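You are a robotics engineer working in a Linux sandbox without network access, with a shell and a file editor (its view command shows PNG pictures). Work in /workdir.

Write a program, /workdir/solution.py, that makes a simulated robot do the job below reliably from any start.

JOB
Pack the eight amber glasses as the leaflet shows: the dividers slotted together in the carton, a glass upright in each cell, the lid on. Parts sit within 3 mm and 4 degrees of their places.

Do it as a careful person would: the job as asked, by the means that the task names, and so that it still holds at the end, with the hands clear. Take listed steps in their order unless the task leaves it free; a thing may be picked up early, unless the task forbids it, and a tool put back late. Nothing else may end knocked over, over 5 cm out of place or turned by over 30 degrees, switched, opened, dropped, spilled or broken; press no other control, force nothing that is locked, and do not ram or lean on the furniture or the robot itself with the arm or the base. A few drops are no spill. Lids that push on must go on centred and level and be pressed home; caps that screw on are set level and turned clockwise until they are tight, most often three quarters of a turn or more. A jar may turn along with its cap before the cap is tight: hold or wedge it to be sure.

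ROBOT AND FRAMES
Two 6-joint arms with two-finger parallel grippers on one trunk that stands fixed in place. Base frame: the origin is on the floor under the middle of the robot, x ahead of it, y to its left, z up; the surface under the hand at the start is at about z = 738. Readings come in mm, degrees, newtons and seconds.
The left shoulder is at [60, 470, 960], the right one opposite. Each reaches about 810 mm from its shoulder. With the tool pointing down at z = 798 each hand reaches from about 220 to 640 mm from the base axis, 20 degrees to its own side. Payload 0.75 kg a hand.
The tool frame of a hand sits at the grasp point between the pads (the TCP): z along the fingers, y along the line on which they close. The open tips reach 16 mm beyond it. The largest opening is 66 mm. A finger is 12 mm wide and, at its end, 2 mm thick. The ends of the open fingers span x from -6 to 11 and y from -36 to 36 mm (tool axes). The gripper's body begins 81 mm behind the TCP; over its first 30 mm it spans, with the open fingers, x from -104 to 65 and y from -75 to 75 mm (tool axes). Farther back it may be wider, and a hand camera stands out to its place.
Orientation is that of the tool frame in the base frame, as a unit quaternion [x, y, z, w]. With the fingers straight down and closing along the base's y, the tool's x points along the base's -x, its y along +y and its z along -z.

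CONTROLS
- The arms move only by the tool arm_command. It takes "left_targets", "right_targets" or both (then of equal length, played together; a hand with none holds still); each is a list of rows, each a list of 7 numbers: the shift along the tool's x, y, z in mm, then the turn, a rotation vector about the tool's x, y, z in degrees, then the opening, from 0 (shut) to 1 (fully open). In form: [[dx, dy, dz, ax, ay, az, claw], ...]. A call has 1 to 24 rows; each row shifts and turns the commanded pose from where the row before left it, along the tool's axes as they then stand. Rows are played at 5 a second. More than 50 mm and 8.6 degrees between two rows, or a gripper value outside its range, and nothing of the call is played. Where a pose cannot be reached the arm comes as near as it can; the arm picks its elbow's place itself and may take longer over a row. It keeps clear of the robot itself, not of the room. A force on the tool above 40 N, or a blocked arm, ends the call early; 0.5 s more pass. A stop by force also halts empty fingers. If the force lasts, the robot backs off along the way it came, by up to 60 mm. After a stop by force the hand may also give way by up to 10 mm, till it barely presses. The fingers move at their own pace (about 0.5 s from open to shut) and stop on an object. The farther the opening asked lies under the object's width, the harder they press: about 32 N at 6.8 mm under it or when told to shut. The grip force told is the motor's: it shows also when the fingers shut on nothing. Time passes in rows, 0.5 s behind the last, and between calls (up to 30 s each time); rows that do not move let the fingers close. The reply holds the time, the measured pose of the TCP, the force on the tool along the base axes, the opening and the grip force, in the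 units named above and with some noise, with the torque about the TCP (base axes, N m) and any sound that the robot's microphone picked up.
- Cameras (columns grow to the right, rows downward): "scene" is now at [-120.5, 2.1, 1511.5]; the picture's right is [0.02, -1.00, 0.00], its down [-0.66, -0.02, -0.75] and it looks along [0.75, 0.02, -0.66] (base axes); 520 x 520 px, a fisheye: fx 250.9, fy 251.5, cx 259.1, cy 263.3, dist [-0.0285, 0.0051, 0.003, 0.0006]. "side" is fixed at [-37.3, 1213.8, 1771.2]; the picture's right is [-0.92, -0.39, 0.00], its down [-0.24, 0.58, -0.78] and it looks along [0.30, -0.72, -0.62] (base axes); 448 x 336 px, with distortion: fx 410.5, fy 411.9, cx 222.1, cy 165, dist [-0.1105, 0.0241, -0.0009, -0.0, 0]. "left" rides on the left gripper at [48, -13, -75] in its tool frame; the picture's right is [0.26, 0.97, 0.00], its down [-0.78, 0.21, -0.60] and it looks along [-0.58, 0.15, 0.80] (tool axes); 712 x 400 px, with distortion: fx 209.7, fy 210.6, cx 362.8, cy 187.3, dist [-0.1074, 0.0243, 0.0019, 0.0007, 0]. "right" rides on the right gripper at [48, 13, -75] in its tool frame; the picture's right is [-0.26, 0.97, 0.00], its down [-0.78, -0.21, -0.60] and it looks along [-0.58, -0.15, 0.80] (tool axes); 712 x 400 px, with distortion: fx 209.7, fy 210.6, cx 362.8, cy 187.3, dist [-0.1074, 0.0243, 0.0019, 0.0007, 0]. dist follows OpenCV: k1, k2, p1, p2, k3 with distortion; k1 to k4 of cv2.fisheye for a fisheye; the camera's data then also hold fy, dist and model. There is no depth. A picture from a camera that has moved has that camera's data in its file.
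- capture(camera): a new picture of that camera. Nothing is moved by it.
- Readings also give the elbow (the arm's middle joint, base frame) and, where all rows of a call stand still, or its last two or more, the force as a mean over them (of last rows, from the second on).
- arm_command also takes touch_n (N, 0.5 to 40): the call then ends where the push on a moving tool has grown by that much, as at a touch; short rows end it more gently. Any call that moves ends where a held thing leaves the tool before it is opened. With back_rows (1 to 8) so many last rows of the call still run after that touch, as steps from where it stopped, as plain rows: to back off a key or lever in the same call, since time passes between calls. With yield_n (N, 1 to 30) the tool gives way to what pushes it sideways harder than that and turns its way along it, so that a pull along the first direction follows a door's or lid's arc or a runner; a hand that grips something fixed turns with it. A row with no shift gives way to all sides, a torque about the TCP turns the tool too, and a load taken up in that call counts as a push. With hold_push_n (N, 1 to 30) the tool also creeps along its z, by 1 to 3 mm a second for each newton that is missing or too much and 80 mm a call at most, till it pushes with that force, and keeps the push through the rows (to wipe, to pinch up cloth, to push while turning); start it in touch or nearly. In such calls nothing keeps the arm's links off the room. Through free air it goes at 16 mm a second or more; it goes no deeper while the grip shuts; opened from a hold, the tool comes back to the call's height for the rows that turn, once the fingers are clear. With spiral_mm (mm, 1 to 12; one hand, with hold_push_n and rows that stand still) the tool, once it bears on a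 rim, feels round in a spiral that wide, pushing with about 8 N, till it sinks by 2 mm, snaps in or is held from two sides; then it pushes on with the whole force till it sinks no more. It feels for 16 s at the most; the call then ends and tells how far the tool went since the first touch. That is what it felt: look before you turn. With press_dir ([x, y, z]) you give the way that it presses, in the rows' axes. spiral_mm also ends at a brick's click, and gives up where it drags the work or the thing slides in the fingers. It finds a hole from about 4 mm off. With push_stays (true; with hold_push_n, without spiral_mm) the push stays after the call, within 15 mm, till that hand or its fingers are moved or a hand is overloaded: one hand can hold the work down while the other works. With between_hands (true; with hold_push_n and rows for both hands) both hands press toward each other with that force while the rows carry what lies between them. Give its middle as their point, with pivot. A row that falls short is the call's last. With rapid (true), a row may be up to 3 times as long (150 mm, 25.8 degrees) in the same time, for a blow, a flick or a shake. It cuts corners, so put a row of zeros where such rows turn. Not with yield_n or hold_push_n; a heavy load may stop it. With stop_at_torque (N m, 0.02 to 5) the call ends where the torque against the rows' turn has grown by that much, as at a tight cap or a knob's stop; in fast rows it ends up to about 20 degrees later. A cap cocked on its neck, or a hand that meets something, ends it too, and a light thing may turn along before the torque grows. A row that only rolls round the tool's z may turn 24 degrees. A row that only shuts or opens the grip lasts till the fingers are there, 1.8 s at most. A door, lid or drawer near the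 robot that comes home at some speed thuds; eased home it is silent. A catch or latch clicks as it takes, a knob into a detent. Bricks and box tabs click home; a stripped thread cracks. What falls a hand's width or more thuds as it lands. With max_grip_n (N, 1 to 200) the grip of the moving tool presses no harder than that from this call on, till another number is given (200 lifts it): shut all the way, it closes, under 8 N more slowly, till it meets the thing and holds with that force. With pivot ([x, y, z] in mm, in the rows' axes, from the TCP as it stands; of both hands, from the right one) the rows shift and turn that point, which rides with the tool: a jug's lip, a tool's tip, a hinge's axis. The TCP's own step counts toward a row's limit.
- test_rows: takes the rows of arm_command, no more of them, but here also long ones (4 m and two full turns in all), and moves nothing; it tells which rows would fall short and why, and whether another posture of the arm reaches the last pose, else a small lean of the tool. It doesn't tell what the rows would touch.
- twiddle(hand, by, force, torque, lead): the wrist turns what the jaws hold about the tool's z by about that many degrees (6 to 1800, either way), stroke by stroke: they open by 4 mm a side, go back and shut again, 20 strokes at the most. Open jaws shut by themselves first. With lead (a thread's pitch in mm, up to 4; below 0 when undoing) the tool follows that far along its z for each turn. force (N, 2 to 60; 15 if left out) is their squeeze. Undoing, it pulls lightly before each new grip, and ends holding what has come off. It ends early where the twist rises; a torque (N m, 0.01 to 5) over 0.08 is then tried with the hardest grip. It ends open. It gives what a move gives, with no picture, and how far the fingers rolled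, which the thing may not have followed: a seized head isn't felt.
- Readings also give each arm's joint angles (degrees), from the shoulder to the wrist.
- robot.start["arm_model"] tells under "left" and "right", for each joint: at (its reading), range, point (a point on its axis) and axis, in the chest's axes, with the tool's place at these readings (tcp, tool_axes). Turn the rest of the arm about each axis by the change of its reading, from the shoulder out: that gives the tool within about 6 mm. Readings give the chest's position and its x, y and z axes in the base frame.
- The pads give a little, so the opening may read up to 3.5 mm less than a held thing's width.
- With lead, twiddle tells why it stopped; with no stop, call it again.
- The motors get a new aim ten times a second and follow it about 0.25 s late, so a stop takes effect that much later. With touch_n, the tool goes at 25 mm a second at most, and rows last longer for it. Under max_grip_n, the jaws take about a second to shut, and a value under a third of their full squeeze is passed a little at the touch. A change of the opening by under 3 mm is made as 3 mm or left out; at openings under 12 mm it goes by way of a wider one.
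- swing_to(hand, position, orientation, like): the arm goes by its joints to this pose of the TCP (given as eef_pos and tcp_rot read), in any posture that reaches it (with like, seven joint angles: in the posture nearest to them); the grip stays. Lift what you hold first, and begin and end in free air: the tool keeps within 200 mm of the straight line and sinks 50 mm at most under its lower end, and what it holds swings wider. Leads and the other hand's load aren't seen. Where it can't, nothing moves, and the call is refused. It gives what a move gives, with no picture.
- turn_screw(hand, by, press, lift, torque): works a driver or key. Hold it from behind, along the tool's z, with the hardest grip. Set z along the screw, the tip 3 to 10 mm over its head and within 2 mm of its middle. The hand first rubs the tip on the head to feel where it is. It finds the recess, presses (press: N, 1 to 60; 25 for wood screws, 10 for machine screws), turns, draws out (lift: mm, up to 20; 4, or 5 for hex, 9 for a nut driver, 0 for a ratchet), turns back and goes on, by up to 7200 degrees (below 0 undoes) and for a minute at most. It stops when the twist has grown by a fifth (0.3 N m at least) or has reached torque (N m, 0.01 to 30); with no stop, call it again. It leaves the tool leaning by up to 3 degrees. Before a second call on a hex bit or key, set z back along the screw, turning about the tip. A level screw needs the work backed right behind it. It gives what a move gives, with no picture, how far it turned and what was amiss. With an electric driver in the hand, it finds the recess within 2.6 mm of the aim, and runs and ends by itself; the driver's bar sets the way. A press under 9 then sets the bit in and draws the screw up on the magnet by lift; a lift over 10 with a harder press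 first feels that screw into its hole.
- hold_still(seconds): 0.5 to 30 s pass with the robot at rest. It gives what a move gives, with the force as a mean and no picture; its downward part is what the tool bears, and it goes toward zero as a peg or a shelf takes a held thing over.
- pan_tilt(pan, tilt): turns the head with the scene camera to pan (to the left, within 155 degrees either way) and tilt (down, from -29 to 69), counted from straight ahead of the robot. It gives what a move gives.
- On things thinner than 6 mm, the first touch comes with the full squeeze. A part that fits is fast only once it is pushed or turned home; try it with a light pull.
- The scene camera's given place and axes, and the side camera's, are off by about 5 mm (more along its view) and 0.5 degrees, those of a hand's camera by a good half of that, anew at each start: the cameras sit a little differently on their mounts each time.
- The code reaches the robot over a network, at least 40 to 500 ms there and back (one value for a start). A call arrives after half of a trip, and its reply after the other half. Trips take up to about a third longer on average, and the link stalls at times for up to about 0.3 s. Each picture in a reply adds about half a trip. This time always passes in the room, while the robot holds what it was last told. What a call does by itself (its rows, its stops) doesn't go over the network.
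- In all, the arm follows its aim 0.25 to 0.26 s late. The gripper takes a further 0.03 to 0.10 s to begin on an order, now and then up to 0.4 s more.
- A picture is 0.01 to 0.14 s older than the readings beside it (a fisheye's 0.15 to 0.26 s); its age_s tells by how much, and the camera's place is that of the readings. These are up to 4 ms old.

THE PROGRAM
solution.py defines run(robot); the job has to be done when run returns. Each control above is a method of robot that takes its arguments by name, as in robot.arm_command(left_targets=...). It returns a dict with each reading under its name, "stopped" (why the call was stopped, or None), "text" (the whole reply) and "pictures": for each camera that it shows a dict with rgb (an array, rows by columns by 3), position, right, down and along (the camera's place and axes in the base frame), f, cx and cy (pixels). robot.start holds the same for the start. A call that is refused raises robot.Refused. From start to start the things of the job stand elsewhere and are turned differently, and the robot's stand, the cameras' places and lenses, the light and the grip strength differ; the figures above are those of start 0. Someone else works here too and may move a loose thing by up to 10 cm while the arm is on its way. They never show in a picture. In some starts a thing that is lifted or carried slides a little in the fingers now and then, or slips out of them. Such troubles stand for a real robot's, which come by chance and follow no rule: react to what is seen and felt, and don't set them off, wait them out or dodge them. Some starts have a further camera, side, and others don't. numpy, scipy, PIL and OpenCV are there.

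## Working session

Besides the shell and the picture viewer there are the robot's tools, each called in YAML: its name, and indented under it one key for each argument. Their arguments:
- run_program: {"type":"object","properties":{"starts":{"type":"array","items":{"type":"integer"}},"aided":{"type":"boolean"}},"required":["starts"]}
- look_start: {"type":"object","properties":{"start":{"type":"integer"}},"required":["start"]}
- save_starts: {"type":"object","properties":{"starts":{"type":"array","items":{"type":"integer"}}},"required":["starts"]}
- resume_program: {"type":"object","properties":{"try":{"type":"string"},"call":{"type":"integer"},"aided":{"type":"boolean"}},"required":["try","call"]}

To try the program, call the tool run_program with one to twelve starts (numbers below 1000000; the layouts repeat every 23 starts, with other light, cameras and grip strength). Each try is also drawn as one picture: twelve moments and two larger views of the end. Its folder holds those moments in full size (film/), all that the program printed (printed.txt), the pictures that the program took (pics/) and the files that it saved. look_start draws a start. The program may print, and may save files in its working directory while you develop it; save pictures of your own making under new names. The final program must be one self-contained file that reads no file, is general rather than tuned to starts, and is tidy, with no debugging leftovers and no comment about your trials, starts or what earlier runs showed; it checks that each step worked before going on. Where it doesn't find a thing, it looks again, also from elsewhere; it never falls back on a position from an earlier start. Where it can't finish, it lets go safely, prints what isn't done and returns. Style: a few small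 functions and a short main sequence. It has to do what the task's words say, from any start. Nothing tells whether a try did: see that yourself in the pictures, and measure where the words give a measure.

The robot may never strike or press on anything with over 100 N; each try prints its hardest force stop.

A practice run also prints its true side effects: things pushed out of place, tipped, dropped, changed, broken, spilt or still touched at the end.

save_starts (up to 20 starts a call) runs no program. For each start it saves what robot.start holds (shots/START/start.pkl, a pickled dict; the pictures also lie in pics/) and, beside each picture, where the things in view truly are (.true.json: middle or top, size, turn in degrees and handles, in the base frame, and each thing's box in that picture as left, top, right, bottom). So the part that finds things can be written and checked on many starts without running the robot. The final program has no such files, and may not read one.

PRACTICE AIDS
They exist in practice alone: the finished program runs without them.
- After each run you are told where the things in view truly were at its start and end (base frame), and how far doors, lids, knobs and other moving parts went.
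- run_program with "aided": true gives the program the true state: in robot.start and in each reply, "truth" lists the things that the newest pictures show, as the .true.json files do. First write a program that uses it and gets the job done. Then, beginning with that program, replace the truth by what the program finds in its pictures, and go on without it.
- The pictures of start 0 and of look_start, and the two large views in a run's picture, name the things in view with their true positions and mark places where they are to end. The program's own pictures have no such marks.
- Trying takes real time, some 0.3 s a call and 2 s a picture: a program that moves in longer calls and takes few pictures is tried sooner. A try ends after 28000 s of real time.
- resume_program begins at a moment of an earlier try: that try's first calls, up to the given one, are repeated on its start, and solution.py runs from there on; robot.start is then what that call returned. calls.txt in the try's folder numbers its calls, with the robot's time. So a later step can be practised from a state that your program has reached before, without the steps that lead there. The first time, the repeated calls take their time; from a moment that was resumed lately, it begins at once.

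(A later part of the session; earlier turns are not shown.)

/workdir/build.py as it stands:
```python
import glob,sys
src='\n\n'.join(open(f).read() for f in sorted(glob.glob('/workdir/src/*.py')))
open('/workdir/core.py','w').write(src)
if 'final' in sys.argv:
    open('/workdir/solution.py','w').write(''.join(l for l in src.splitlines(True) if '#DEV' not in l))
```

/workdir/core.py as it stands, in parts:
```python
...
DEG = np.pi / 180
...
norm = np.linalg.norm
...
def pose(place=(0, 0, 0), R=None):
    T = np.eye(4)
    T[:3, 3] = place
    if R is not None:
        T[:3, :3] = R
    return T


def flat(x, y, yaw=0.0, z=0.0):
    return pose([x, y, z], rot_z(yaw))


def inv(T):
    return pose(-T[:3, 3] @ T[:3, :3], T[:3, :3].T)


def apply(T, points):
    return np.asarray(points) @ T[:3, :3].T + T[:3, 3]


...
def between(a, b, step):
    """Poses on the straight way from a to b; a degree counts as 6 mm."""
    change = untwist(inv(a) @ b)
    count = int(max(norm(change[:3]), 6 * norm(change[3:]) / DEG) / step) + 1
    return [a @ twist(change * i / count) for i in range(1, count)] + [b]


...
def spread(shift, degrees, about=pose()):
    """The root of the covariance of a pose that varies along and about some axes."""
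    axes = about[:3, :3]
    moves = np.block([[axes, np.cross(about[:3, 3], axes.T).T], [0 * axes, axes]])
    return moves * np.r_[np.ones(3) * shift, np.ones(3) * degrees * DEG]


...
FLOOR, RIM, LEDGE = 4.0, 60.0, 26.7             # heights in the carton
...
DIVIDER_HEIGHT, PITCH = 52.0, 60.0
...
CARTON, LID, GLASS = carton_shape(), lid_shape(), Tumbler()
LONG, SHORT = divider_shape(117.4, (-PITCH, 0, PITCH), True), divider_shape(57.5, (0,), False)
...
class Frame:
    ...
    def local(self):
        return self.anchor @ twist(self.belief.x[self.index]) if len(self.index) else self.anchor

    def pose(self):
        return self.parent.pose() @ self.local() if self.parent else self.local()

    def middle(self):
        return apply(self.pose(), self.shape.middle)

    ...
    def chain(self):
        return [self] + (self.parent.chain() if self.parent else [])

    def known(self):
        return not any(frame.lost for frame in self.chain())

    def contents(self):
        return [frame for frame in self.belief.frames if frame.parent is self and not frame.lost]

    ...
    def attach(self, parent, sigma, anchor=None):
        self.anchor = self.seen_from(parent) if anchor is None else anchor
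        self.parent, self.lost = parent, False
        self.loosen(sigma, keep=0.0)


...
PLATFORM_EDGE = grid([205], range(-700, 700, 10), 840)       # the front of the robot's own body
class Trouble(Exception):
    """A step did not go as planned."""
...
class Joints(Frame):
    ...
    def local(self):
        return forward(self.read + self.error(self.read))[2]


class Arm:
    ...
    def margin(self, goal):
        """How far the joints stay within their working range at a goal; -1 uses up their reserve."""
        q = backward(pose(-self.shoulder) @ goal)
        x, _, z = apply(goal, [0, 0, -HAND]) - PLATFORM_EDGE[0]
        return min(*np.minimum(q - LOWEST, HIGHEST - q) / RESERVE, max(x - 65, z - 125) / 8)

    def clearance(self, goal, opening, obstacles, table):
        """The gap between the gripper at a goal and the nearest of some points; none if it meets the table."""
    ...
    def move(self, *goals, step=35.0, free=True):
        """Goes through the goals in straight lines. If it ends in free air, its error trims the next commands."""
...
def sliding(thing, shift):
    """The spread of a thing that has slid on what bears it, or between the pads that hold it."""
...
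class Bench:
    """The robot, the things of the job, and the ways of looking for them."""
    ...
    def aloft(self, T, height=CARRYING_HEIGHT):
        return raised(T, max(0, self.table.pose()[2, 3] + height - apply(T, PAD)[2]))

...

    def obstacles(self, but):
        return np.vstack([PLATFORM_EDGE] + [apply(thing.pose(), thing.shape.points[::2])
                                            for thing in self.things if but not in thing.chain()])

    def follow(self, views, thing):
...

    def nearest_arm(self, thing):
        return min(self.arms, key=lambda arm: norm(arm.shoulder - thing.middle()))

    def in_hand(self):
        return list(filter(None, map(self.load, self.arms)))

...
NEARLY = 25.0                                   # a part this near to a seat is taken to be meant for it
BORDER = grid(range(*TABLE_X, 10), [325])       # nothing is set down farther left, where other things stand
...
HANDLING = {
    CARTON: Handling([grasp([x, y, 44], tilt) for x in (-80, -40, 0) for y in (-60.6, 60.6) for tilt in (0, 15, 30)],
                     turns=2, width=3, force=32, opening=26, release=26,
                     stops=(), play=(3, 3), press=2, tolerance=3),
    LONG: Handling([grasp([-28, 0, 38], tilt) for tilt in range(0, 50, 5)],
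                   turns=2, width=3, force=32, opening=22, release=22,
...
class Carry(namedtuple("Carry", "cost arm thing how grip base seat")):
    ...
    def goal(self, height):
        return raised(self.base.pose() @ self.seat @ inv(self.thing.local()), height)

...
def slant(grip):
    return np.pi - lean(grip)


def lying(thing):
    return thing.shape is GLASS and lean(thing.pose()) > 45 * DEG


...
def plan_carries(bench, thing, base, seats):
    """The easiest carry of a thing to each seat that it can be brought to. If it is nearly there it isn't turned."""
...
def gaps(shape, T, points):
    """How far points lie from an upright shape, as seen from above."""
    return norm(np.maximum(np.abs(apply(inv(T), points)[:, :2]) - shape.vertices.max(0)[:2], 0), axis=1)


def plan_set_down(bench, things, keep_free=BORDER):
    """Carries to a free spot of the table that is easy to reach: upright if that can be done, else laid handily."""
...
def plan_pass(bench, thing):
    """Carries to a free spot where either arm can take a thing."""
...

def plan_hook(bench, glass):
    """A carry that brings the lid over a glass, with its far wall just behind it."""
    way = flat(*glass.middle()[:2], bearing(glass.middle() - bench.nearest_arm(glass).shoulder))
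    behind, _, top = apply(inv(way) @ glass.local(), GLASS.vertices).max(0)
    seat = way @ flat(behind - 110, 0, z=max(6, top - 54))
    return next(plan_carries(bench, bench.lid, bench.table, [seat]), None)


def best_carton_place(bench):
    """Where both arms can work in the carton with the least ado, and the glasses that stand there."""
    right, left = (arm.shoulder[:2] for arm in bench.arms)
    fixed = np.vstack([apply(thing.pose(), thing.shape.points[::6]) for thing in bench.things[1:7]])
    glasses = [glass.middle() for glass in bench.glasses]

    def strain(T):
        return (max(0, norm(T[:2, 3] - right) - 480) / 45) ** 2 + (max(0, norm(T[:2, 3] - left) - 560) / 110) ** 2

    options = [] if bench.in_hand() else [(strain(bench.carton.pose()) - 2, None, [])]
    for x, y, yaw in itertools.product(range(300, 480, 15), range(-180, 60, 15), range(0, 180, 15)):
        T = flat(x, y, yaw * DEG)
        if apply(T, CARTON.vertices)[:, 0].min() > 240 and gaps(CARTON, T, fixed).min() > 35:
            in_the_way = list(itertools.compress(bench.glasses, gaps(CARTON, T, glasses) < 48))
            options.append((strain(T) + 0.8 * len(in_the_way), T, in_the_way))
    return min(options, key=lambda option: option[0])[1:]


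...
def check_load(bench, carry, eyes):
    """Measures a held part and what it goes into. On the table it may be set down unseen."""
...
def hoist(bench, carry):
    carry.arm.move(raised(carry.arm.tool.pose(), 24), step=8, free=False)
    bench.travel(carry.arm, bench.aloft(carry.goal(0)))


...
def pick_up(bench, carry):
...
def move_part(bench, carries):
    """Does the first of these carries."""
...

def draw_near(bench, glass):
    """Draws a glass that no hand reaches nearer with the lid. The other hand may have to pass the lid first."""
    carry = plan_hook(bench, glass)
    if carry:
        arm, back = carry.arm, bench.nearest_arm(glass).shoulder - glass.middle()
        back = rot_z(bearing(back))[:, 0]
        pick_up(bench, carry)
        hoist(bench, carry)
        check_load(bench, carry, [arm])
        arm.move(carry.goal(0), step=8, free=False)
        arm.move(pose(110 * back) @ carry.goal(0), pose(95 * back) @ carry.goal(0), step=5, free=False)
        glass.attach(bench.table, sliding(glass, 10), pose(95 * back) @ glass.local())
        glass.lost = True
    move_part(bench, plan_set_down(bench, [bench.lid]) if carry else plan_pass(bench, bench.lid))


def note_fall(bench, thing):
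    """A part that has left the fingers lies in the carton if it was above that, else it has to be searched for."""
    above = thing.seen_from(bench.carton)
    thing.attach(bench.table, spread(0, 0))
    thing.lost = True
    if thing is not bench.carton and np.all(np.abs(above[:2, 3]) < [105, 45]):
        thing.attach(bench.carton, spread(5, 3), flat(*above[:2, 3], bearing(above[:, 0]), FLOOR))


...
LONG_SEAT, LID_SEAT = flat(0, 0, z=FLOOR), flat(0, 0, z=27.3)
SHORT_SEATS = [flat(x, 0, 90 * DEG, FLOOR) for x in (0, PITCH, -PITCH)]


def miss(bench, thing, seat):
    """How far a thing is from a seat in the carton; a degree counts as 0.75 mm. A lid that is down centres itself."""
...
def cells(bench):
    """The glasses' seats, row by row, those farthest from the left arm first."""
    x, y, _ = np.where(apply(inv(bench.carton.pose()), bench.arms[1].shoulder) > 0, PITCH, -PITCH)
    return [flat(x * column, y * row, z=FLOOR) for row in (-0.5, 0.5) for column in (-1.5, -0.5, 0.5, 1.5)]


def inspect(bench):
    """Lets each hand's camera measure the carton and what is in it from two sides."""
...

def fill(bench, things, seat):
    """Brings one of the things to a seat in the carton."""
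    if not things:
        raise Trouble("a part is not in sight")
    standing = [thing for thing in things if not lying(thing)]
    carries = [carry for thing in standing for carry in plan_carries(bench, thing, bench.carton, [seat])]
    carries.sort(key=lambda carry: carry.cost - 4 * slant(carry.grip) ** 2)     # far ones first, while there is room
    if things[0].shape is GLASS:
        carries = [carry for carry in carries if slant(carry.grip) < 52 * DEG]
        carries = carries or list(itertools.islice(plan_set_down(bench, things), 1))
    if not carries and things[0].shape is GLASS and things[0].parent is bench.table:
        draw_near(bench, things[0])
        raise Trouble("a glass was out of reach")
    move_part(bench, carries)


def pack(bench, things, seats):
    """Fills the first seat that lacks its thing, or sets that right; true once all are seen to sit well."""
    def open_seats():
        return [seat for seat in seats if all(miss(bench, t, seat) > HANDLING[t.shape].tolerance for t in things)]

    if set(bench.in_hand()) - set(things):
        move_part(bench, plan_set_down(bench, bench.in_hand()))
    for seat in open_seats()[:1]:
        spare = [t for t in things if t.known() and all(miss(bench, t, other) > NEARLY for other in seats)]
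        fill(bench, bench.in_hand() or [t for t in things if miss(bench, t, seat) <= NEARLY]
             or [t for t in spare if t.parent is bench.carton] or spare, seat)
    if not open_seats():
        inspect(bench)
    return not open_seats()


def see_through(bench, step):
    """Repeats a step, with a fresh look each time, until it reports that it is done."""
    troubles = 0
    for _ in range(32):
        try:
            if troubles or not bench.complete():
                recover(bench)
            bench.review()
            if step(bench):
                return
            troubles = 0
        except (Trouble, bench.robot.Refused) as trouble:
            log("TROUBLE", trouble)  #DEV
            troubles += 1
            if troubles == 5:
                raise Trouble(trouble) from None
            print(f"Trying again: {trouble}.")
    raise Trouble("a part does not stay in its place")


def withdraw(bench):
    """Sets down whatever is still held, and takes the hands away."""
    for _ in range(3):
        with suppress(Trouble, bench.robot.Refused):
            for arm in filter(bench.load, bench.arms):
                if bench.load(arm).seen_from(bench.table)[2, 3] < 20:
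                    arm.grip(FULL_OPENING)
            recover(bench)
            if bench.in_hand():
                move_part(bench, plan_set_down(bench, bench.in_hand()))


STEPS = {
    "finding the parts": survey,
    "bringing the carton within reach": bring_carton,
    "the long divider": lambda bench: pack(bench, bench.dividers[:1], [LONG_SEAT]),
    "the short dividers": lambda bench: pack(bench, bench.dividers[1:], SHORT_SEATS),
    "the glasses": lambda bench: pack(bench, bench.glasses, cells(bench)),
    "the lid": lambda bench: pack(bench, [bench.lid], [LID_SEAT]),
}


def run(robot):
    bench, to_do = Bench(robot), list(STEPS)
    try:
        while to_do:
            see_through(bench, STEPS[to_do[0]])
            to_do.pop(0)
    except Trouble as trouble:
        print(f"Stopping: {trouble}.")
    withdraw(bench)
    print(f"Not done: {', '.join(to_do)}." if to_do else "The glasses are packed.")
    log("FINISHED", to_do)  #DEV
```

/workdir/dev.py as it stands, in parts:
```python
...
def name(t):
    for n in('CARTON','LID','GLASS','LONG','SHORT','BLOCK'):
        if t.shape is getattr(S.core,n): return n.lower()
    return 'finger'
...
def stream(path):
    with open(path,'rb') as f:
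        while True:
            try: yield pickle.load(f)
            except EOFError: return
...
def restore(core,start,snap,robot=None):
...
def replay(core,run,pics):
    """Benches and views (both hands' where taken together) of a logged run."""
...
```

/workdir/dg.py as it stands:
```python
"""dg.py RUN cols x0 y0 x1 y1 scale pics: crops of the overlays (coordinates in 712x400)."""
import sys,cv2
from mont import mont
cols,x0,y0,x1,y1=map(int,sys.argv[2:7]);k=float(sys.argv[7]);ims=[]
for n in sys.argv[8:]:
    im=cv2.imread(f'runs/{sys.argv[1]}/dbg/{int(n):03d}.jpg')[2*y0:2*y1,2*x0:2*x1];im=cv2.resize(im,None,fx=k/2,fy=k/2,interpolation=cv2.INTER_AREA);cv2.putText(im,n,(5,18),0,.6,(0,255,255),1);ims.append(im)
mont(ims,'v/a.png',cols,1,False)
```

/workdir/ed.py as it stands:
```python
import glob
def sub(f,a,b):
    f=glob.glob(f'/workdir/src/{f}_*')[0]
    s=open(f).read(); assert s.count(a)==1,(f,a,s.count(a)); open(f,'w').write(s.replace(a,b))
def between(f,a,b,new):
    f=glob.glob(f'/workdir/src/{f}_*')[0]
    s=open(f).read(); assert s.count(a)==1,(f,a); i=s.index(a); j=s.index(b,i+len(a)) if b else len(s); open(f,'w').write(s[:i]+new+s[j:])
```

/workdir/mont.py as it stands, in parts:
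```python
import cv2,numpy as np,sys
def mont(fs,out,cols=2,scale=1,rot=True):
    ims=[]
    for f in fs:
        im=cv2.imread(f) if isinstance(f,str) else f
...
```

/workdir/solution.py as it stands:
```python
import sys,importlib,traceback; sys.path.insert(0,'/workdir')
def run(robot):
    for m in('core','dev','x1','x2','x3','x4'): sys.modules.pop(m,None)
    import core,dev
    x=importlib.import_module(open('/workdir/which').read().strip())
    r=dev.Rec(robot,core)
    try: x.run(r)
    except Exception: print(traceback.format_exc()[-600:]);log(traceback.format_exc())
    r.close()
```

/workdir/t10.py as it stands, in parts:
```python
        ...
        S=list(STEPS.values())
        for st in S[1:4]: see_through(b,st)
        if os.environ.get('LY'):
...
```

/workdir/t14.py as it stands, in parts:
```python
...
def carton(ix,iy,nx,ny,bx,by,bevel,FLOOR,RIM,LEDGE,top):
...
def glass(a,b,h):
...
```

```bash
cd /workdir && awk -F'[][|]' '$2>=410 && $2<=423 || $2>=456 && $2<=496' runs/030_start273/log.txt | cut -c1-170; python3 dg.py 030_start273 2 0 0 1424 800 0.45 164 165 166 167
```

```text
[410|146] == CARRY glass right cost 3.0 slant 36 [628.9 -79.9] [345 -62.2]
[414|147]  see l82 b61 glass 61 e83,66 [.1 0 0 0 0 0]
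[416|148]  see b56 glass SLID 2 e-198,-140 [0 0 0 0 0 0.]
[416|148] TROUBLE a part is not where it should be
[420|149] locate glass [1.61, 1.53, 1.57, 1.41] [686.8 -7.2 737.7 0 0 0]
[422|150]  see c42 b63
[422|150] locate glass [1.62, 1.53, 1.47, 1.32] [683 -11.1 737.7 0 0 0]
[456|161]  see c52 c71 l49 l61 s53 s79 s71 glass 49/31 e90,56,63 [-.4 0 -.2 0 0 0] g35 g52 g48 g68
[456|161] END [.5 .9 -.2 0 0 -.2] TRUE [-.3 -.6 0] 0
[457|162] == CARRY lid right cost 1.9 slant 35 [628.3 -494.2] [615.4 -58]
[461|163]  see lid 81 e107,90 [.2 .4 0 0 0 -.1]
[463|164]  see lid 79 e109,93 [.2 .4 0 0 0 .1] b54
[467|164]  settle [.3 -2.4 2.5] [-1 2 .7] [-.2 -1.6 -1.2] [-.3 0 -1.3]
[467|164] at [.9 .1 .9 -.1 0 0]
[468|164] grip 15.0
[471|165]  see lid 67 e99,80 [.1 -.1 0 -.2 -.1 0]
[471|165] offset [-2 3 79.9 -.4 .1 .2]
[474|165] == CARRY lid right cost 1.2 slant 35 [549.7 -118.4] [350 140.]
[477|166]  see lid SLID 6 e-145,-32 [0 0 0 0 0 0.]
[477|166] offset [-.2 -2.1 107.4 -.5 0 -.1]
[479|167]  see lid SLID 90 e-15,102 [-7.5 9.9 4.2 6.2 6.1 -.3]
[479|167] offset [-11.5 -1 21.4 -2.7 8.3 -.3]
[481|167]  settle [2.9 -1.1 2.8] [1.2 -2.1 .2]
[482|167] down [5.5 3.7 -.6 .8 -.5 -.4]
[486|168]  see lid 69 e98,81 [3.2 3.5 -.1 0 -.1 -.2]
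[486|168] END [0 4.8 -.1 .1 -.1 -.7] TRUE [5.2 3 .4] 0
[486|168] TROUBLE a glass was out of reach
[491|169] locate glass [1.76, 1.76, 1.8, 1.69] [581.9 -64.5 755.9 0 87.7 0]
[493|170]  see c55 l84 l29
[493|170] locate glass [1.92, 1.6, 1.56, 1.41] [591.4 -64.5 737.7 0 0 0]
[495|171]  see c50 l82 b69 l34 g62
[495|171] locate glass [1.91, 1.54, 1.33, 1.26] [599 -60.7 737.7 0 0 0]
[495|171] == CARRY glass right cost 2.7 slant 28 [595.3 -62.1] [284.4 -63.6]
```

View /workdir/v/a.png

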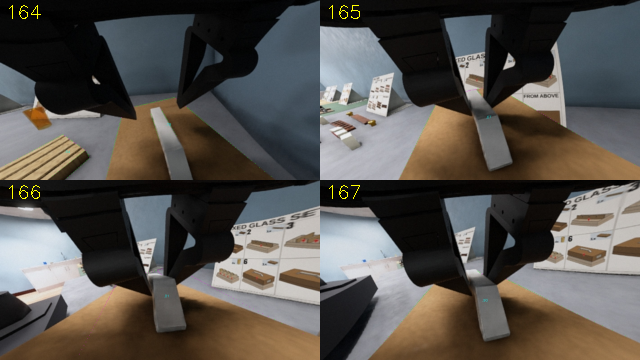

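```bash
cd /workdir && cat > /tmp/e.py <<'E'
from ed import *
sub('f','''    def obstacles(self, but):
        return np.vstack([PLATFORM_EDGE] + [apply(thing.pose(), thing.shape.points[::2])
                                            for thing in self.things if but not in thing.chain()])
''','''    def obstacles(self, *but):
        return np.vstack([PLATFORM_EDGE] + [apply(thing.pose(), thing.shape.points[::2])
                                            for thing in self.things if set(but).isdisjoint(thing.chain())])
''')
sub('f','''    def nearest_arm(self, thing):
        return min(self.arms, key=lambda arm: norm(arm.shoulder - thing.middle()))

''','')
between('g','def plan_hook','def best_carton_place','''def plan_hook(bench, glass):
    """A carry that brings the lid over a glass, its far wall just behind it, and a free way to draw it back."""
    taken, options = apply(inv(bench.table.pose()), bench.obstacles(glass, bench.lid)), [(np.inf, None, None)]
    for yaw in np.arange(-70, 71, 10) * DEG:
        way = flat(*glass.middle()[:2], yaw)
        behind, _, top = apply(inv(way) @ glass.local(), GLASS.vertices).max(0)
        seat = way @ flat(behind - 110, 0, z=max(6, top - 54))
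        free = gaps(LID, seat, taken[taken[:, 2] > seat[2, 3] - 3]).min() > 12
        for pull in (50, 80, 110):
            end = seat @ flat(-pull, 0)
            free &= gaps(LID, end, taken[taken[:, 2] > seat[2, 3] - 3]).min() > 12
            trespass = max(0, apply(end, LID.vertices)[:, 1].max() - BORDER[0, 1])
            options += [(carry.cost + (trespass - pull) / 50, carry, -pull * way[:3, 0])
                        for carry in plan_carries(bench, bench.lid, bench.table, [seat] if free else [])]
    return min(options, key=lambda option: option[0])[1:]


''')
between('h','def draw_near','def note_fall','''def draw_near(bench, glass):
    """Draws a glass that no hand reaches nearer with the lid. The other hand may have to pass the lid first."""
    carry, pull = plan_hook(bench, glass)
    if carry:
        pick_up(bench, carry)
        hoist(bench, carry)
        check_load(bench, carry, [carry.arm])
        carry.arm.move(*(pose(share * pull) @ carry.goal(0) for share in (0, 1, 0.8)), step=6, free=False)
        glass.attach(bench.table, sliding(glass, 10), pose(0.8 * pull) @ glass.local())
        glass.lost = True
    move_part(bench, plan_set_down(bench, [bench.lid]) if carry else plan_pass(bench, bench.lid))


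''')
between('i','def fill','def see_through','''def fill(bench, things, seat):
    """Brings one of the things to a seat in the carton, or does what is needed to get at one."""
    if not things:
        raise Trouble("a part is not in sight")
    first, packed = things[0], [glass for glass in bench.glasses if glass in bench.carton.contents()]
    standing = [thing for thing in things if not lying(thing)]
    carries = [carry for thing in standing for carry in plan_carries(bench, thing, bench.carton, [seat])]
    carries.sort(key=lambda carry: carry.cost - 4 * slant(carry.grip) ** 2)     # far ones first, while there is room
    if first.shape is GLASS:
        carries = [carry for carry in carries if slant(carry.grip) < 52 * DEG]
        carries = carries or list(itertools.islice(plan_set_down(bench, things), 1))
        if not carries and first.parent is bench.table:
            draw_near(bench, first)
            raise Trouble("a glass was out of reach")
    elif first in bench.dividers and not carries:
        carries = plan_set_down(bench, sorted(packed, key=lambda glass: norm(glass.middle() - first.middle())))
    move_part(bench, carries)


def open_seats(bench, shapes):
    """The seats that lack a well placed part of these shapes, in the leaflet's order, each with the parts for it."""
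    places = {LONG: [LONG_SEAT], SHORT: SHORT_SEATS, GLASS: cells(bench), LID: [LID_SEAT]}
    for shape in shapes:
        things, seats = [thing for thing in bench.things if thing.shape is shape and thing.known()], places[shape]
        spare = [thing for thing in things if all(miss(bench, thing, seat) > NEARLY for seat in seats)]
        for seat in seats:
            near = [thing for thing in things if miss(bench, thing, seat) <= NEARLY]
            if all(miss(bench, thing, seat) > HANDLING[shape].tolerance for thing in near):
                yield ([thing for thing in things if thing in bench.in_hand()] or near
                       or [thing for thing in spare if thing.parent is bench.carton] or spare), seat


def pack(bench, *shapes):
    """Fills the first open seat, or sets its part right; true once all are seen to sit well."""
    for things, seat in list(open_seats(bench, shapes))[:1]:
        if set(bench.in_hand()) - set(things):
            move_part(bench, plan_set_down(bench, bench.in_hand()))
        fill(bench, things, seat)
    if not any(open_seats(bench, shapes)):
        inspect(bench)
    return not any(open_seats(bench, shapes))


''')
between('i','    "the long divider"','def run','''    "the long divider": lambda bench: pack(bench, LONG),
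    "the short dividers": lambda bench: pack(bench, LONG, SHORT),
    "the glasses": lambda bench: pack(bench, LONG, SHORT, GLASS),
    "the lid": lambda bench: pack(bench, LID),
}


''')
E
python3 - < /tmp/e.py && python3 build.py; cat > t40.py <<'E'
"""Dividers' misses at every scene picture after their stage."""
import sys,glob,core,dev,numpy as np
from core import *
for d in sorted(sum([glob.glob(f'runs/{a}*') for a in sys.argv[1:]],[])):
    o=[];idx=None
    for sn in dev.stream(d+'/snaps.pkl'):
        if sn[2]!='scene' or sn[0]<3: continue
        if idx is None: b,_=dev.restore(core,next(dev.stream(d+'/calls.pkl')),sn);F=b.belief.frames;idx=1
        b.belief.x=sn[4]['x']
        for f,(a,p,l) in zip(F,sn[4]['frames']): f.anchor,f.parent,f.lost=a,(None if p is None else F[p]),l
        n=len(b.carton.contents())
        if n>=2: o.append((n,miss(b,b.dividers[0],LONG_SEAT),max(min(miss(b,t,s) for s in SHORT_SEATS) for t in b.dividers[1:]) if n>4 else 0))
    o=np.array(o);print(d[-3:],'%.1f(%d) %.1f'%(o[:,1].max(),o[o[:,1].argmax(),0],o[:,2].max()),end=' | ')
E
export OPENBLAS_NUM_THREADS=1; time python3 t40.py 027 028 030
```

```text
238 1.3(4) 1.1 | 239 0.9(12) 1.3 | 240 1.8(11) 1.7 | 241 1.5(4) 1.2 | 242 2.0(11) 2.3 | 243 1.1(11) 1.3 | 244 1.0(2) 1.4 | 245 1.4(10) 1.7 | 246 1.2(12) 1.5 | 247 1.3(12) 1.2 | 248 1.4(2) 1.1 | 249 1.2(2) 1.5 | 250 1.3(11) 1.9 | 251 1.2(2) 1.3 | 252 1.5(11) 2.0 | 253 2.2(11) 2.3 | 254 0.8(2) 1.0 | 255 1.4(2) 1.7 | 256 1.4(12) 1.9 | 257 1.5(2) 1.2 | 258 1.2(2) 1.6 | 259 1.0(2) 1.1 | 260 1.7(6) 2.3 | 261 0.8(12) 1.2 | 262 1.0(10) 1.6 | 263 2.0(12) 2.4 | 264 1.6(12) 1.8 | 265 0.8(5) 1.3 | 266 0.9(11) 1.2 | 267 1.4(12) 1.3 | 268 1.0(3) 1.1 | 269 1.6(9) 2.1 | 270 0.8(10) 1.5 | 271 2.0(12) 2.3 | 272 1.3(10) 1.4 | 273 1.5(12) 8.6 | 
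real	0m11.760s
user	0m9.637s
sys	0m1.876s
```

```bash
cd /workdir && cat > /tmp/e.py <<'E'
from ed import *
between('i','def open_seats','def see_through','''def open_seats(bench, shape, tolerance=None):
    """The seats that lack a well placed part of this shape, each with the parts that could go there."""
    seats = {LONG: [LONG_SEAT], SHORT: SHORT_SEATS, GLASS: cells(bench), LID: [LID_SEAT]}[shape]
    things, found = [thing for thing in bench.things if thing.shape is shape and thing.known()], []
    held = [thing for thing in things if thing in bench.in_hand()]
    spare = [thing for thing in things if all(miss(bench, thing, seat) > NEARLY for seat in seats)]
    for seat in seats:
        near = [thing for thing in things if miss(bench, thing, seat) <= NEARLY]
        if all(miss(bench, thing, seat) > (tolerance or HANDLING[shape].tolerance) for thing in near):
            found.append((held or near or [thing for thing in spare if thing.parent is bench.carton] or spare, seat))
    return found


def pack(bench, shape):
    """Fills the first open seat, or sets its part right; true once all are seen to sit well."""
    if any(thing.shape is not shape for thing in bench.in_hand()):
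        move_part(bench, plan_set_down(bench, bench.in_hand()))
    for things, seat in open_seats(bench, shape)[:1]:
        fill(bench, things, seat)
    if not open_seats(bench, shape):
        inspect(bench)
    return not open_seats(bench, shape)


def recheck(bench):
    """Goes back to the dividers if the later work has shifted them; true if it has not."""
    shifted = open_seats(bench, LONG, LIMIT) + open_seats(bench, SHORT, LIMIT)
    for shape in (LONG, SHORT, GLASS) if shifted else ():
        see_through(bench, pack, shape)
    return not shifted


''')
sub('i','def see_through(bench, step):','def see_through(bench, step, *details):')
sub('i','if step(bench):','if step(bench, *details):')
sub('i','''SHORT_SEATS = [flat(x, 0, 90 * DEG, FLOOR) for x in (0, PITCH, -PITCH)]
''','''SHORT_SEATS = [flat(x, 0, 90 * DEG, FLOOR) for x in (0, PITCH, -PITCH)]
LIMIT = 3.1             # a part that is seen farther off than this is not in its place
''')
between('i','STEPS = {','    withdraw(bench)\n    print','''STEPS = {
    "finding the parts": [survey],
    "bringing the carton within reach": [bring_carton],
    "the long divider": [pack, LONG],
    "the short dividers": [pack, SHORT],
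    "the glasses": [pack, GLASS],
    "checking the dividers": [recheck],
    "the lid": [pack, LID],
}


def run(robot):
    bench, to_do = Bench(robot), list(STEPS)
    try:
        while to_do:
            see_through(bench, *STEPS[to_do[0]])
            to_do.pop(0)
    except Trouble as trouble:
        print(f"Stopping: {trouble}.")
''')
E
python3 - < /tmp/e.py && python3 build.py; sed -i 's/see_through(b,st)/see_through(b,*st)/' t10.py; export OPENBLAS_NUM_THREADS=1; python3 t10.py 12
cat > t41.py <<'E'
"""Plans the hook and the divider's correction in 273."""
import core,dev,builtins,numpy as np,time
from core import *
R=dev.replay(core,'030_start273',[162,227])
n,b,v=next(R);builtins.log=lambda *a:0
g=[g for g in b.glasses if g.parent is b.table][0];print(six(g.pose()),g.lost)
for x in (683,710,740):
    g.attach(b.table,spread(0,0),flat(x,-11));t=time.time();c,p=plan_hook(b,g);print(c and (c.arm.side,c.cost,slant(c.grip)/DEG,six(c.seat)),p,time.time()-t)
n,b,v=next(R);z=spread(0,0)
def mv(b,c):
    c=next(iter(c),None)
    if not c: raise Trouble('none')
    print(name(c.thing),c.arm.side,round(c.cost,1),c.thing.pose()[:2,3],(c.base.pose()@c.seat)[:2,3]);c.thing.attach(c.base,z,c.seat)
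core.move_part=mv;b.review=lambda:0;core.recover=core.inspect=lambda b:0;builtins.log=lambda *a:0
class R: Refused=KeyError
b.robot=R;see_through(b,recheck)
E
python3 t41.py
```

```text
12 21s Gl20:1.1 Cr0:0.8(375,-90,-120) lr0:1.3 sr10:2.5 sr10:2.5 sr10:1.9 gl44:1.9 gl36:1.9 gl28:1.7 gr10:1.4 gl28:1.9 gl20:1.6 gl10:1.6 gl10:1.6 lr0:0.8
[686.6  -5.2 737.8   0.    0.    0. ] False
('right', np.float64(2.3909126527816604), np.float64(40.00000000000001), array([638.8, -87.6,  26. ,   0. ,   0. ,  60. ])) [-55.  -95.3  -0. ] 0.5197813510894775
('right', np.float64(3.347195210688091), np.float64(49.99999999999999), array([665.8, -87.6,  26. ,   0. ,   0. ,  60. ])) [-55.  -95.3  -0. ] 0.5194766521453857
('right', np.float64(3.3139299135300107), np.float64(49.99999999999999), array([682.9, -79. ,  26. ,   0. ,   0. ,  50. ])) [-70.7 -84.3  -0. ] 0.5385556221008301
glass left 2.0 [343.1 -63.9] [490. 105.]
glass right 2.2 [ 402.7 -122.8] [560. -70.]
glass left 2.6 [ 342.9 -123. ] [560. 175.]
short right 2.9 [372.7 -93.1] [373.8 -92.8]
glass left 1.8 [403.7 -63.5] [630. 245.]
glass right 1.4 [ 464.3 -122.2] [ 350. -245.]
short right 2.8 [433.1 -92.9] [433.8 -92.1]
glass right 3.5 [490. 105.] [ 464.1 -121.7]
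glass left 2.6 [630. 245.] [ 404.1 -122.4]
glass right 1.3 [ 350. -245.] [ 344.1 -123.2]
glass left 1.7 [560. 175.] [403.4 -62.4]
glass right 2.3 [560. -70.] [343.4 -63.2]
```

```bash
cd /workdir && cat > t42.py <<'E'
import core,dev,builtins,numpy as np,time
from core import *
n,b,v=next(dev.replay(core,'030_start273',[162]));a=b.arms[0]
for tz in (730,738,749):
  b.table.anchor=pose([0,0,tz]);b.belief.x[b.table.index]=0;o=[]
  for g in HANDLING[GLASS].grips[-6:]:
    P=lambda r:flat(60+r*.8,-470+r*.6,np.arctan2(.6,.8),tz)@g
    o.append((round(slant(g)/DEG),max(r for r in range(700,820) if a.margin(P(r))>=-1),max(r for r in range(700,820) if a.margin(b.aloft(P(r)))>=-1),a.clearance(P(770),66,PLATFORM_EDGE,tz)>0))
  print(tz,*o)
E
python3 t42.py
```

```text
Traceback (most recent call last):
  File "/workdir/t42.py", line 8, in <module>
    o.append((round(slant(g)/DEG),max(r for r in range(700,820) if a.margin(P(r))>=-1),max(r for r in range(700,820) if a.margin(b.aloft(P(r)))>=-1),a.clearance(P(770),66,PLATFORM_EDGE,tz)>0))
                                  ~~~^^^^^^^^^^^^^^^^^^^^^^^^^^^^^^^^^^^^^^^^^^^^^^^^^
ValueError: max() iterable argument is empty
```

```bash
cd /workdir && sed -i 's/range(700,820)/range(400,820)/g' t42.py && python3 t42.py
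```

```text
Traceback (most recent call last):
  File "/workdir/t42.py", line 8, in <module>
    o.append((round(slant(g)/DEG),max(r for r in range(400,820) if a.margin(P(r))>=-1),max(r for r in range(400,820) if a.margin(b.aloft(P(r)))>=-1),a.clearance(P(770),66,PLATFORM_EDGE,tz)>0))
                                  ~~~^^^^^^^^^^^^^^^^^^^^^^^^^^^^^^^^^^^^^^^^^^^^^^^^^
ValueError: max() iterable argument is empty
```

```bash
cd /workdir && sed -i 's/max(r for r in range(400,820) if a.margin(P(r))>=-1)/max([0]+[r for r in range(600,820) if a.margin(P(r))>=-1])/' t42.py && python3 t42.py
```

```text
730 (50, 755, 757, np.True_) (55, 762, 771, np.True_) (55, 768, 775, np.True_) (58, 771, 782, np.True_) (61, 774, 789, np.True_) (64, 0, 795, np.True_)
738 (50, 756, 756, np.True_) (55, 764, 770, np.True_) (55, 770, 774, np.True_) (58, 774, 781, np.True_) (61, 776, 788, np.True_) (64, 0, 795, np.True_)
749 (50, 759, 754, np.True_) (55, 767, 768, np.True_) (55, 772, 772, np.True_) (58, 777, 780, np.True_) (61, 780, 787, np.True_) (64, 0, 794, np.True_)
```

```bash
cd /workdir && cat > x4.py <<'E'
"""Practice: the whole job, drawing the farthest glass nearer with the lid."""
from core import *
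import core,dev,os
def run(robot):
    pc,dn,sv,taboo=core.plan_carries,core.plan_hook,core.survey,[]
    R=lambda b,g:min(norm((g.middle()-a.shoulder)[:2]) for a in b.arms)
    def survey(b):
        r=sv(b);g=max(b.glasses,key=lambda g:R(b,g))
        if R(b,g)>690: taboo.append(g)
        return r
    STEPS["finding the parts"]=[survey]
    core.plan_carries=lambda b,t,*a:iter([]) if t in taboo else pc(b,t,*a)
    def hook(b,t):
        c=dn(b,t);log('HOOK',c[1],six(t.pose()),R(b,t))
        if c[0]: taboo.clear()
        return c
    core.plan_hook=hook;core.run(robot)
E
echo x4 > which; cp -r src bak/src031
```

```text
(no output)
```

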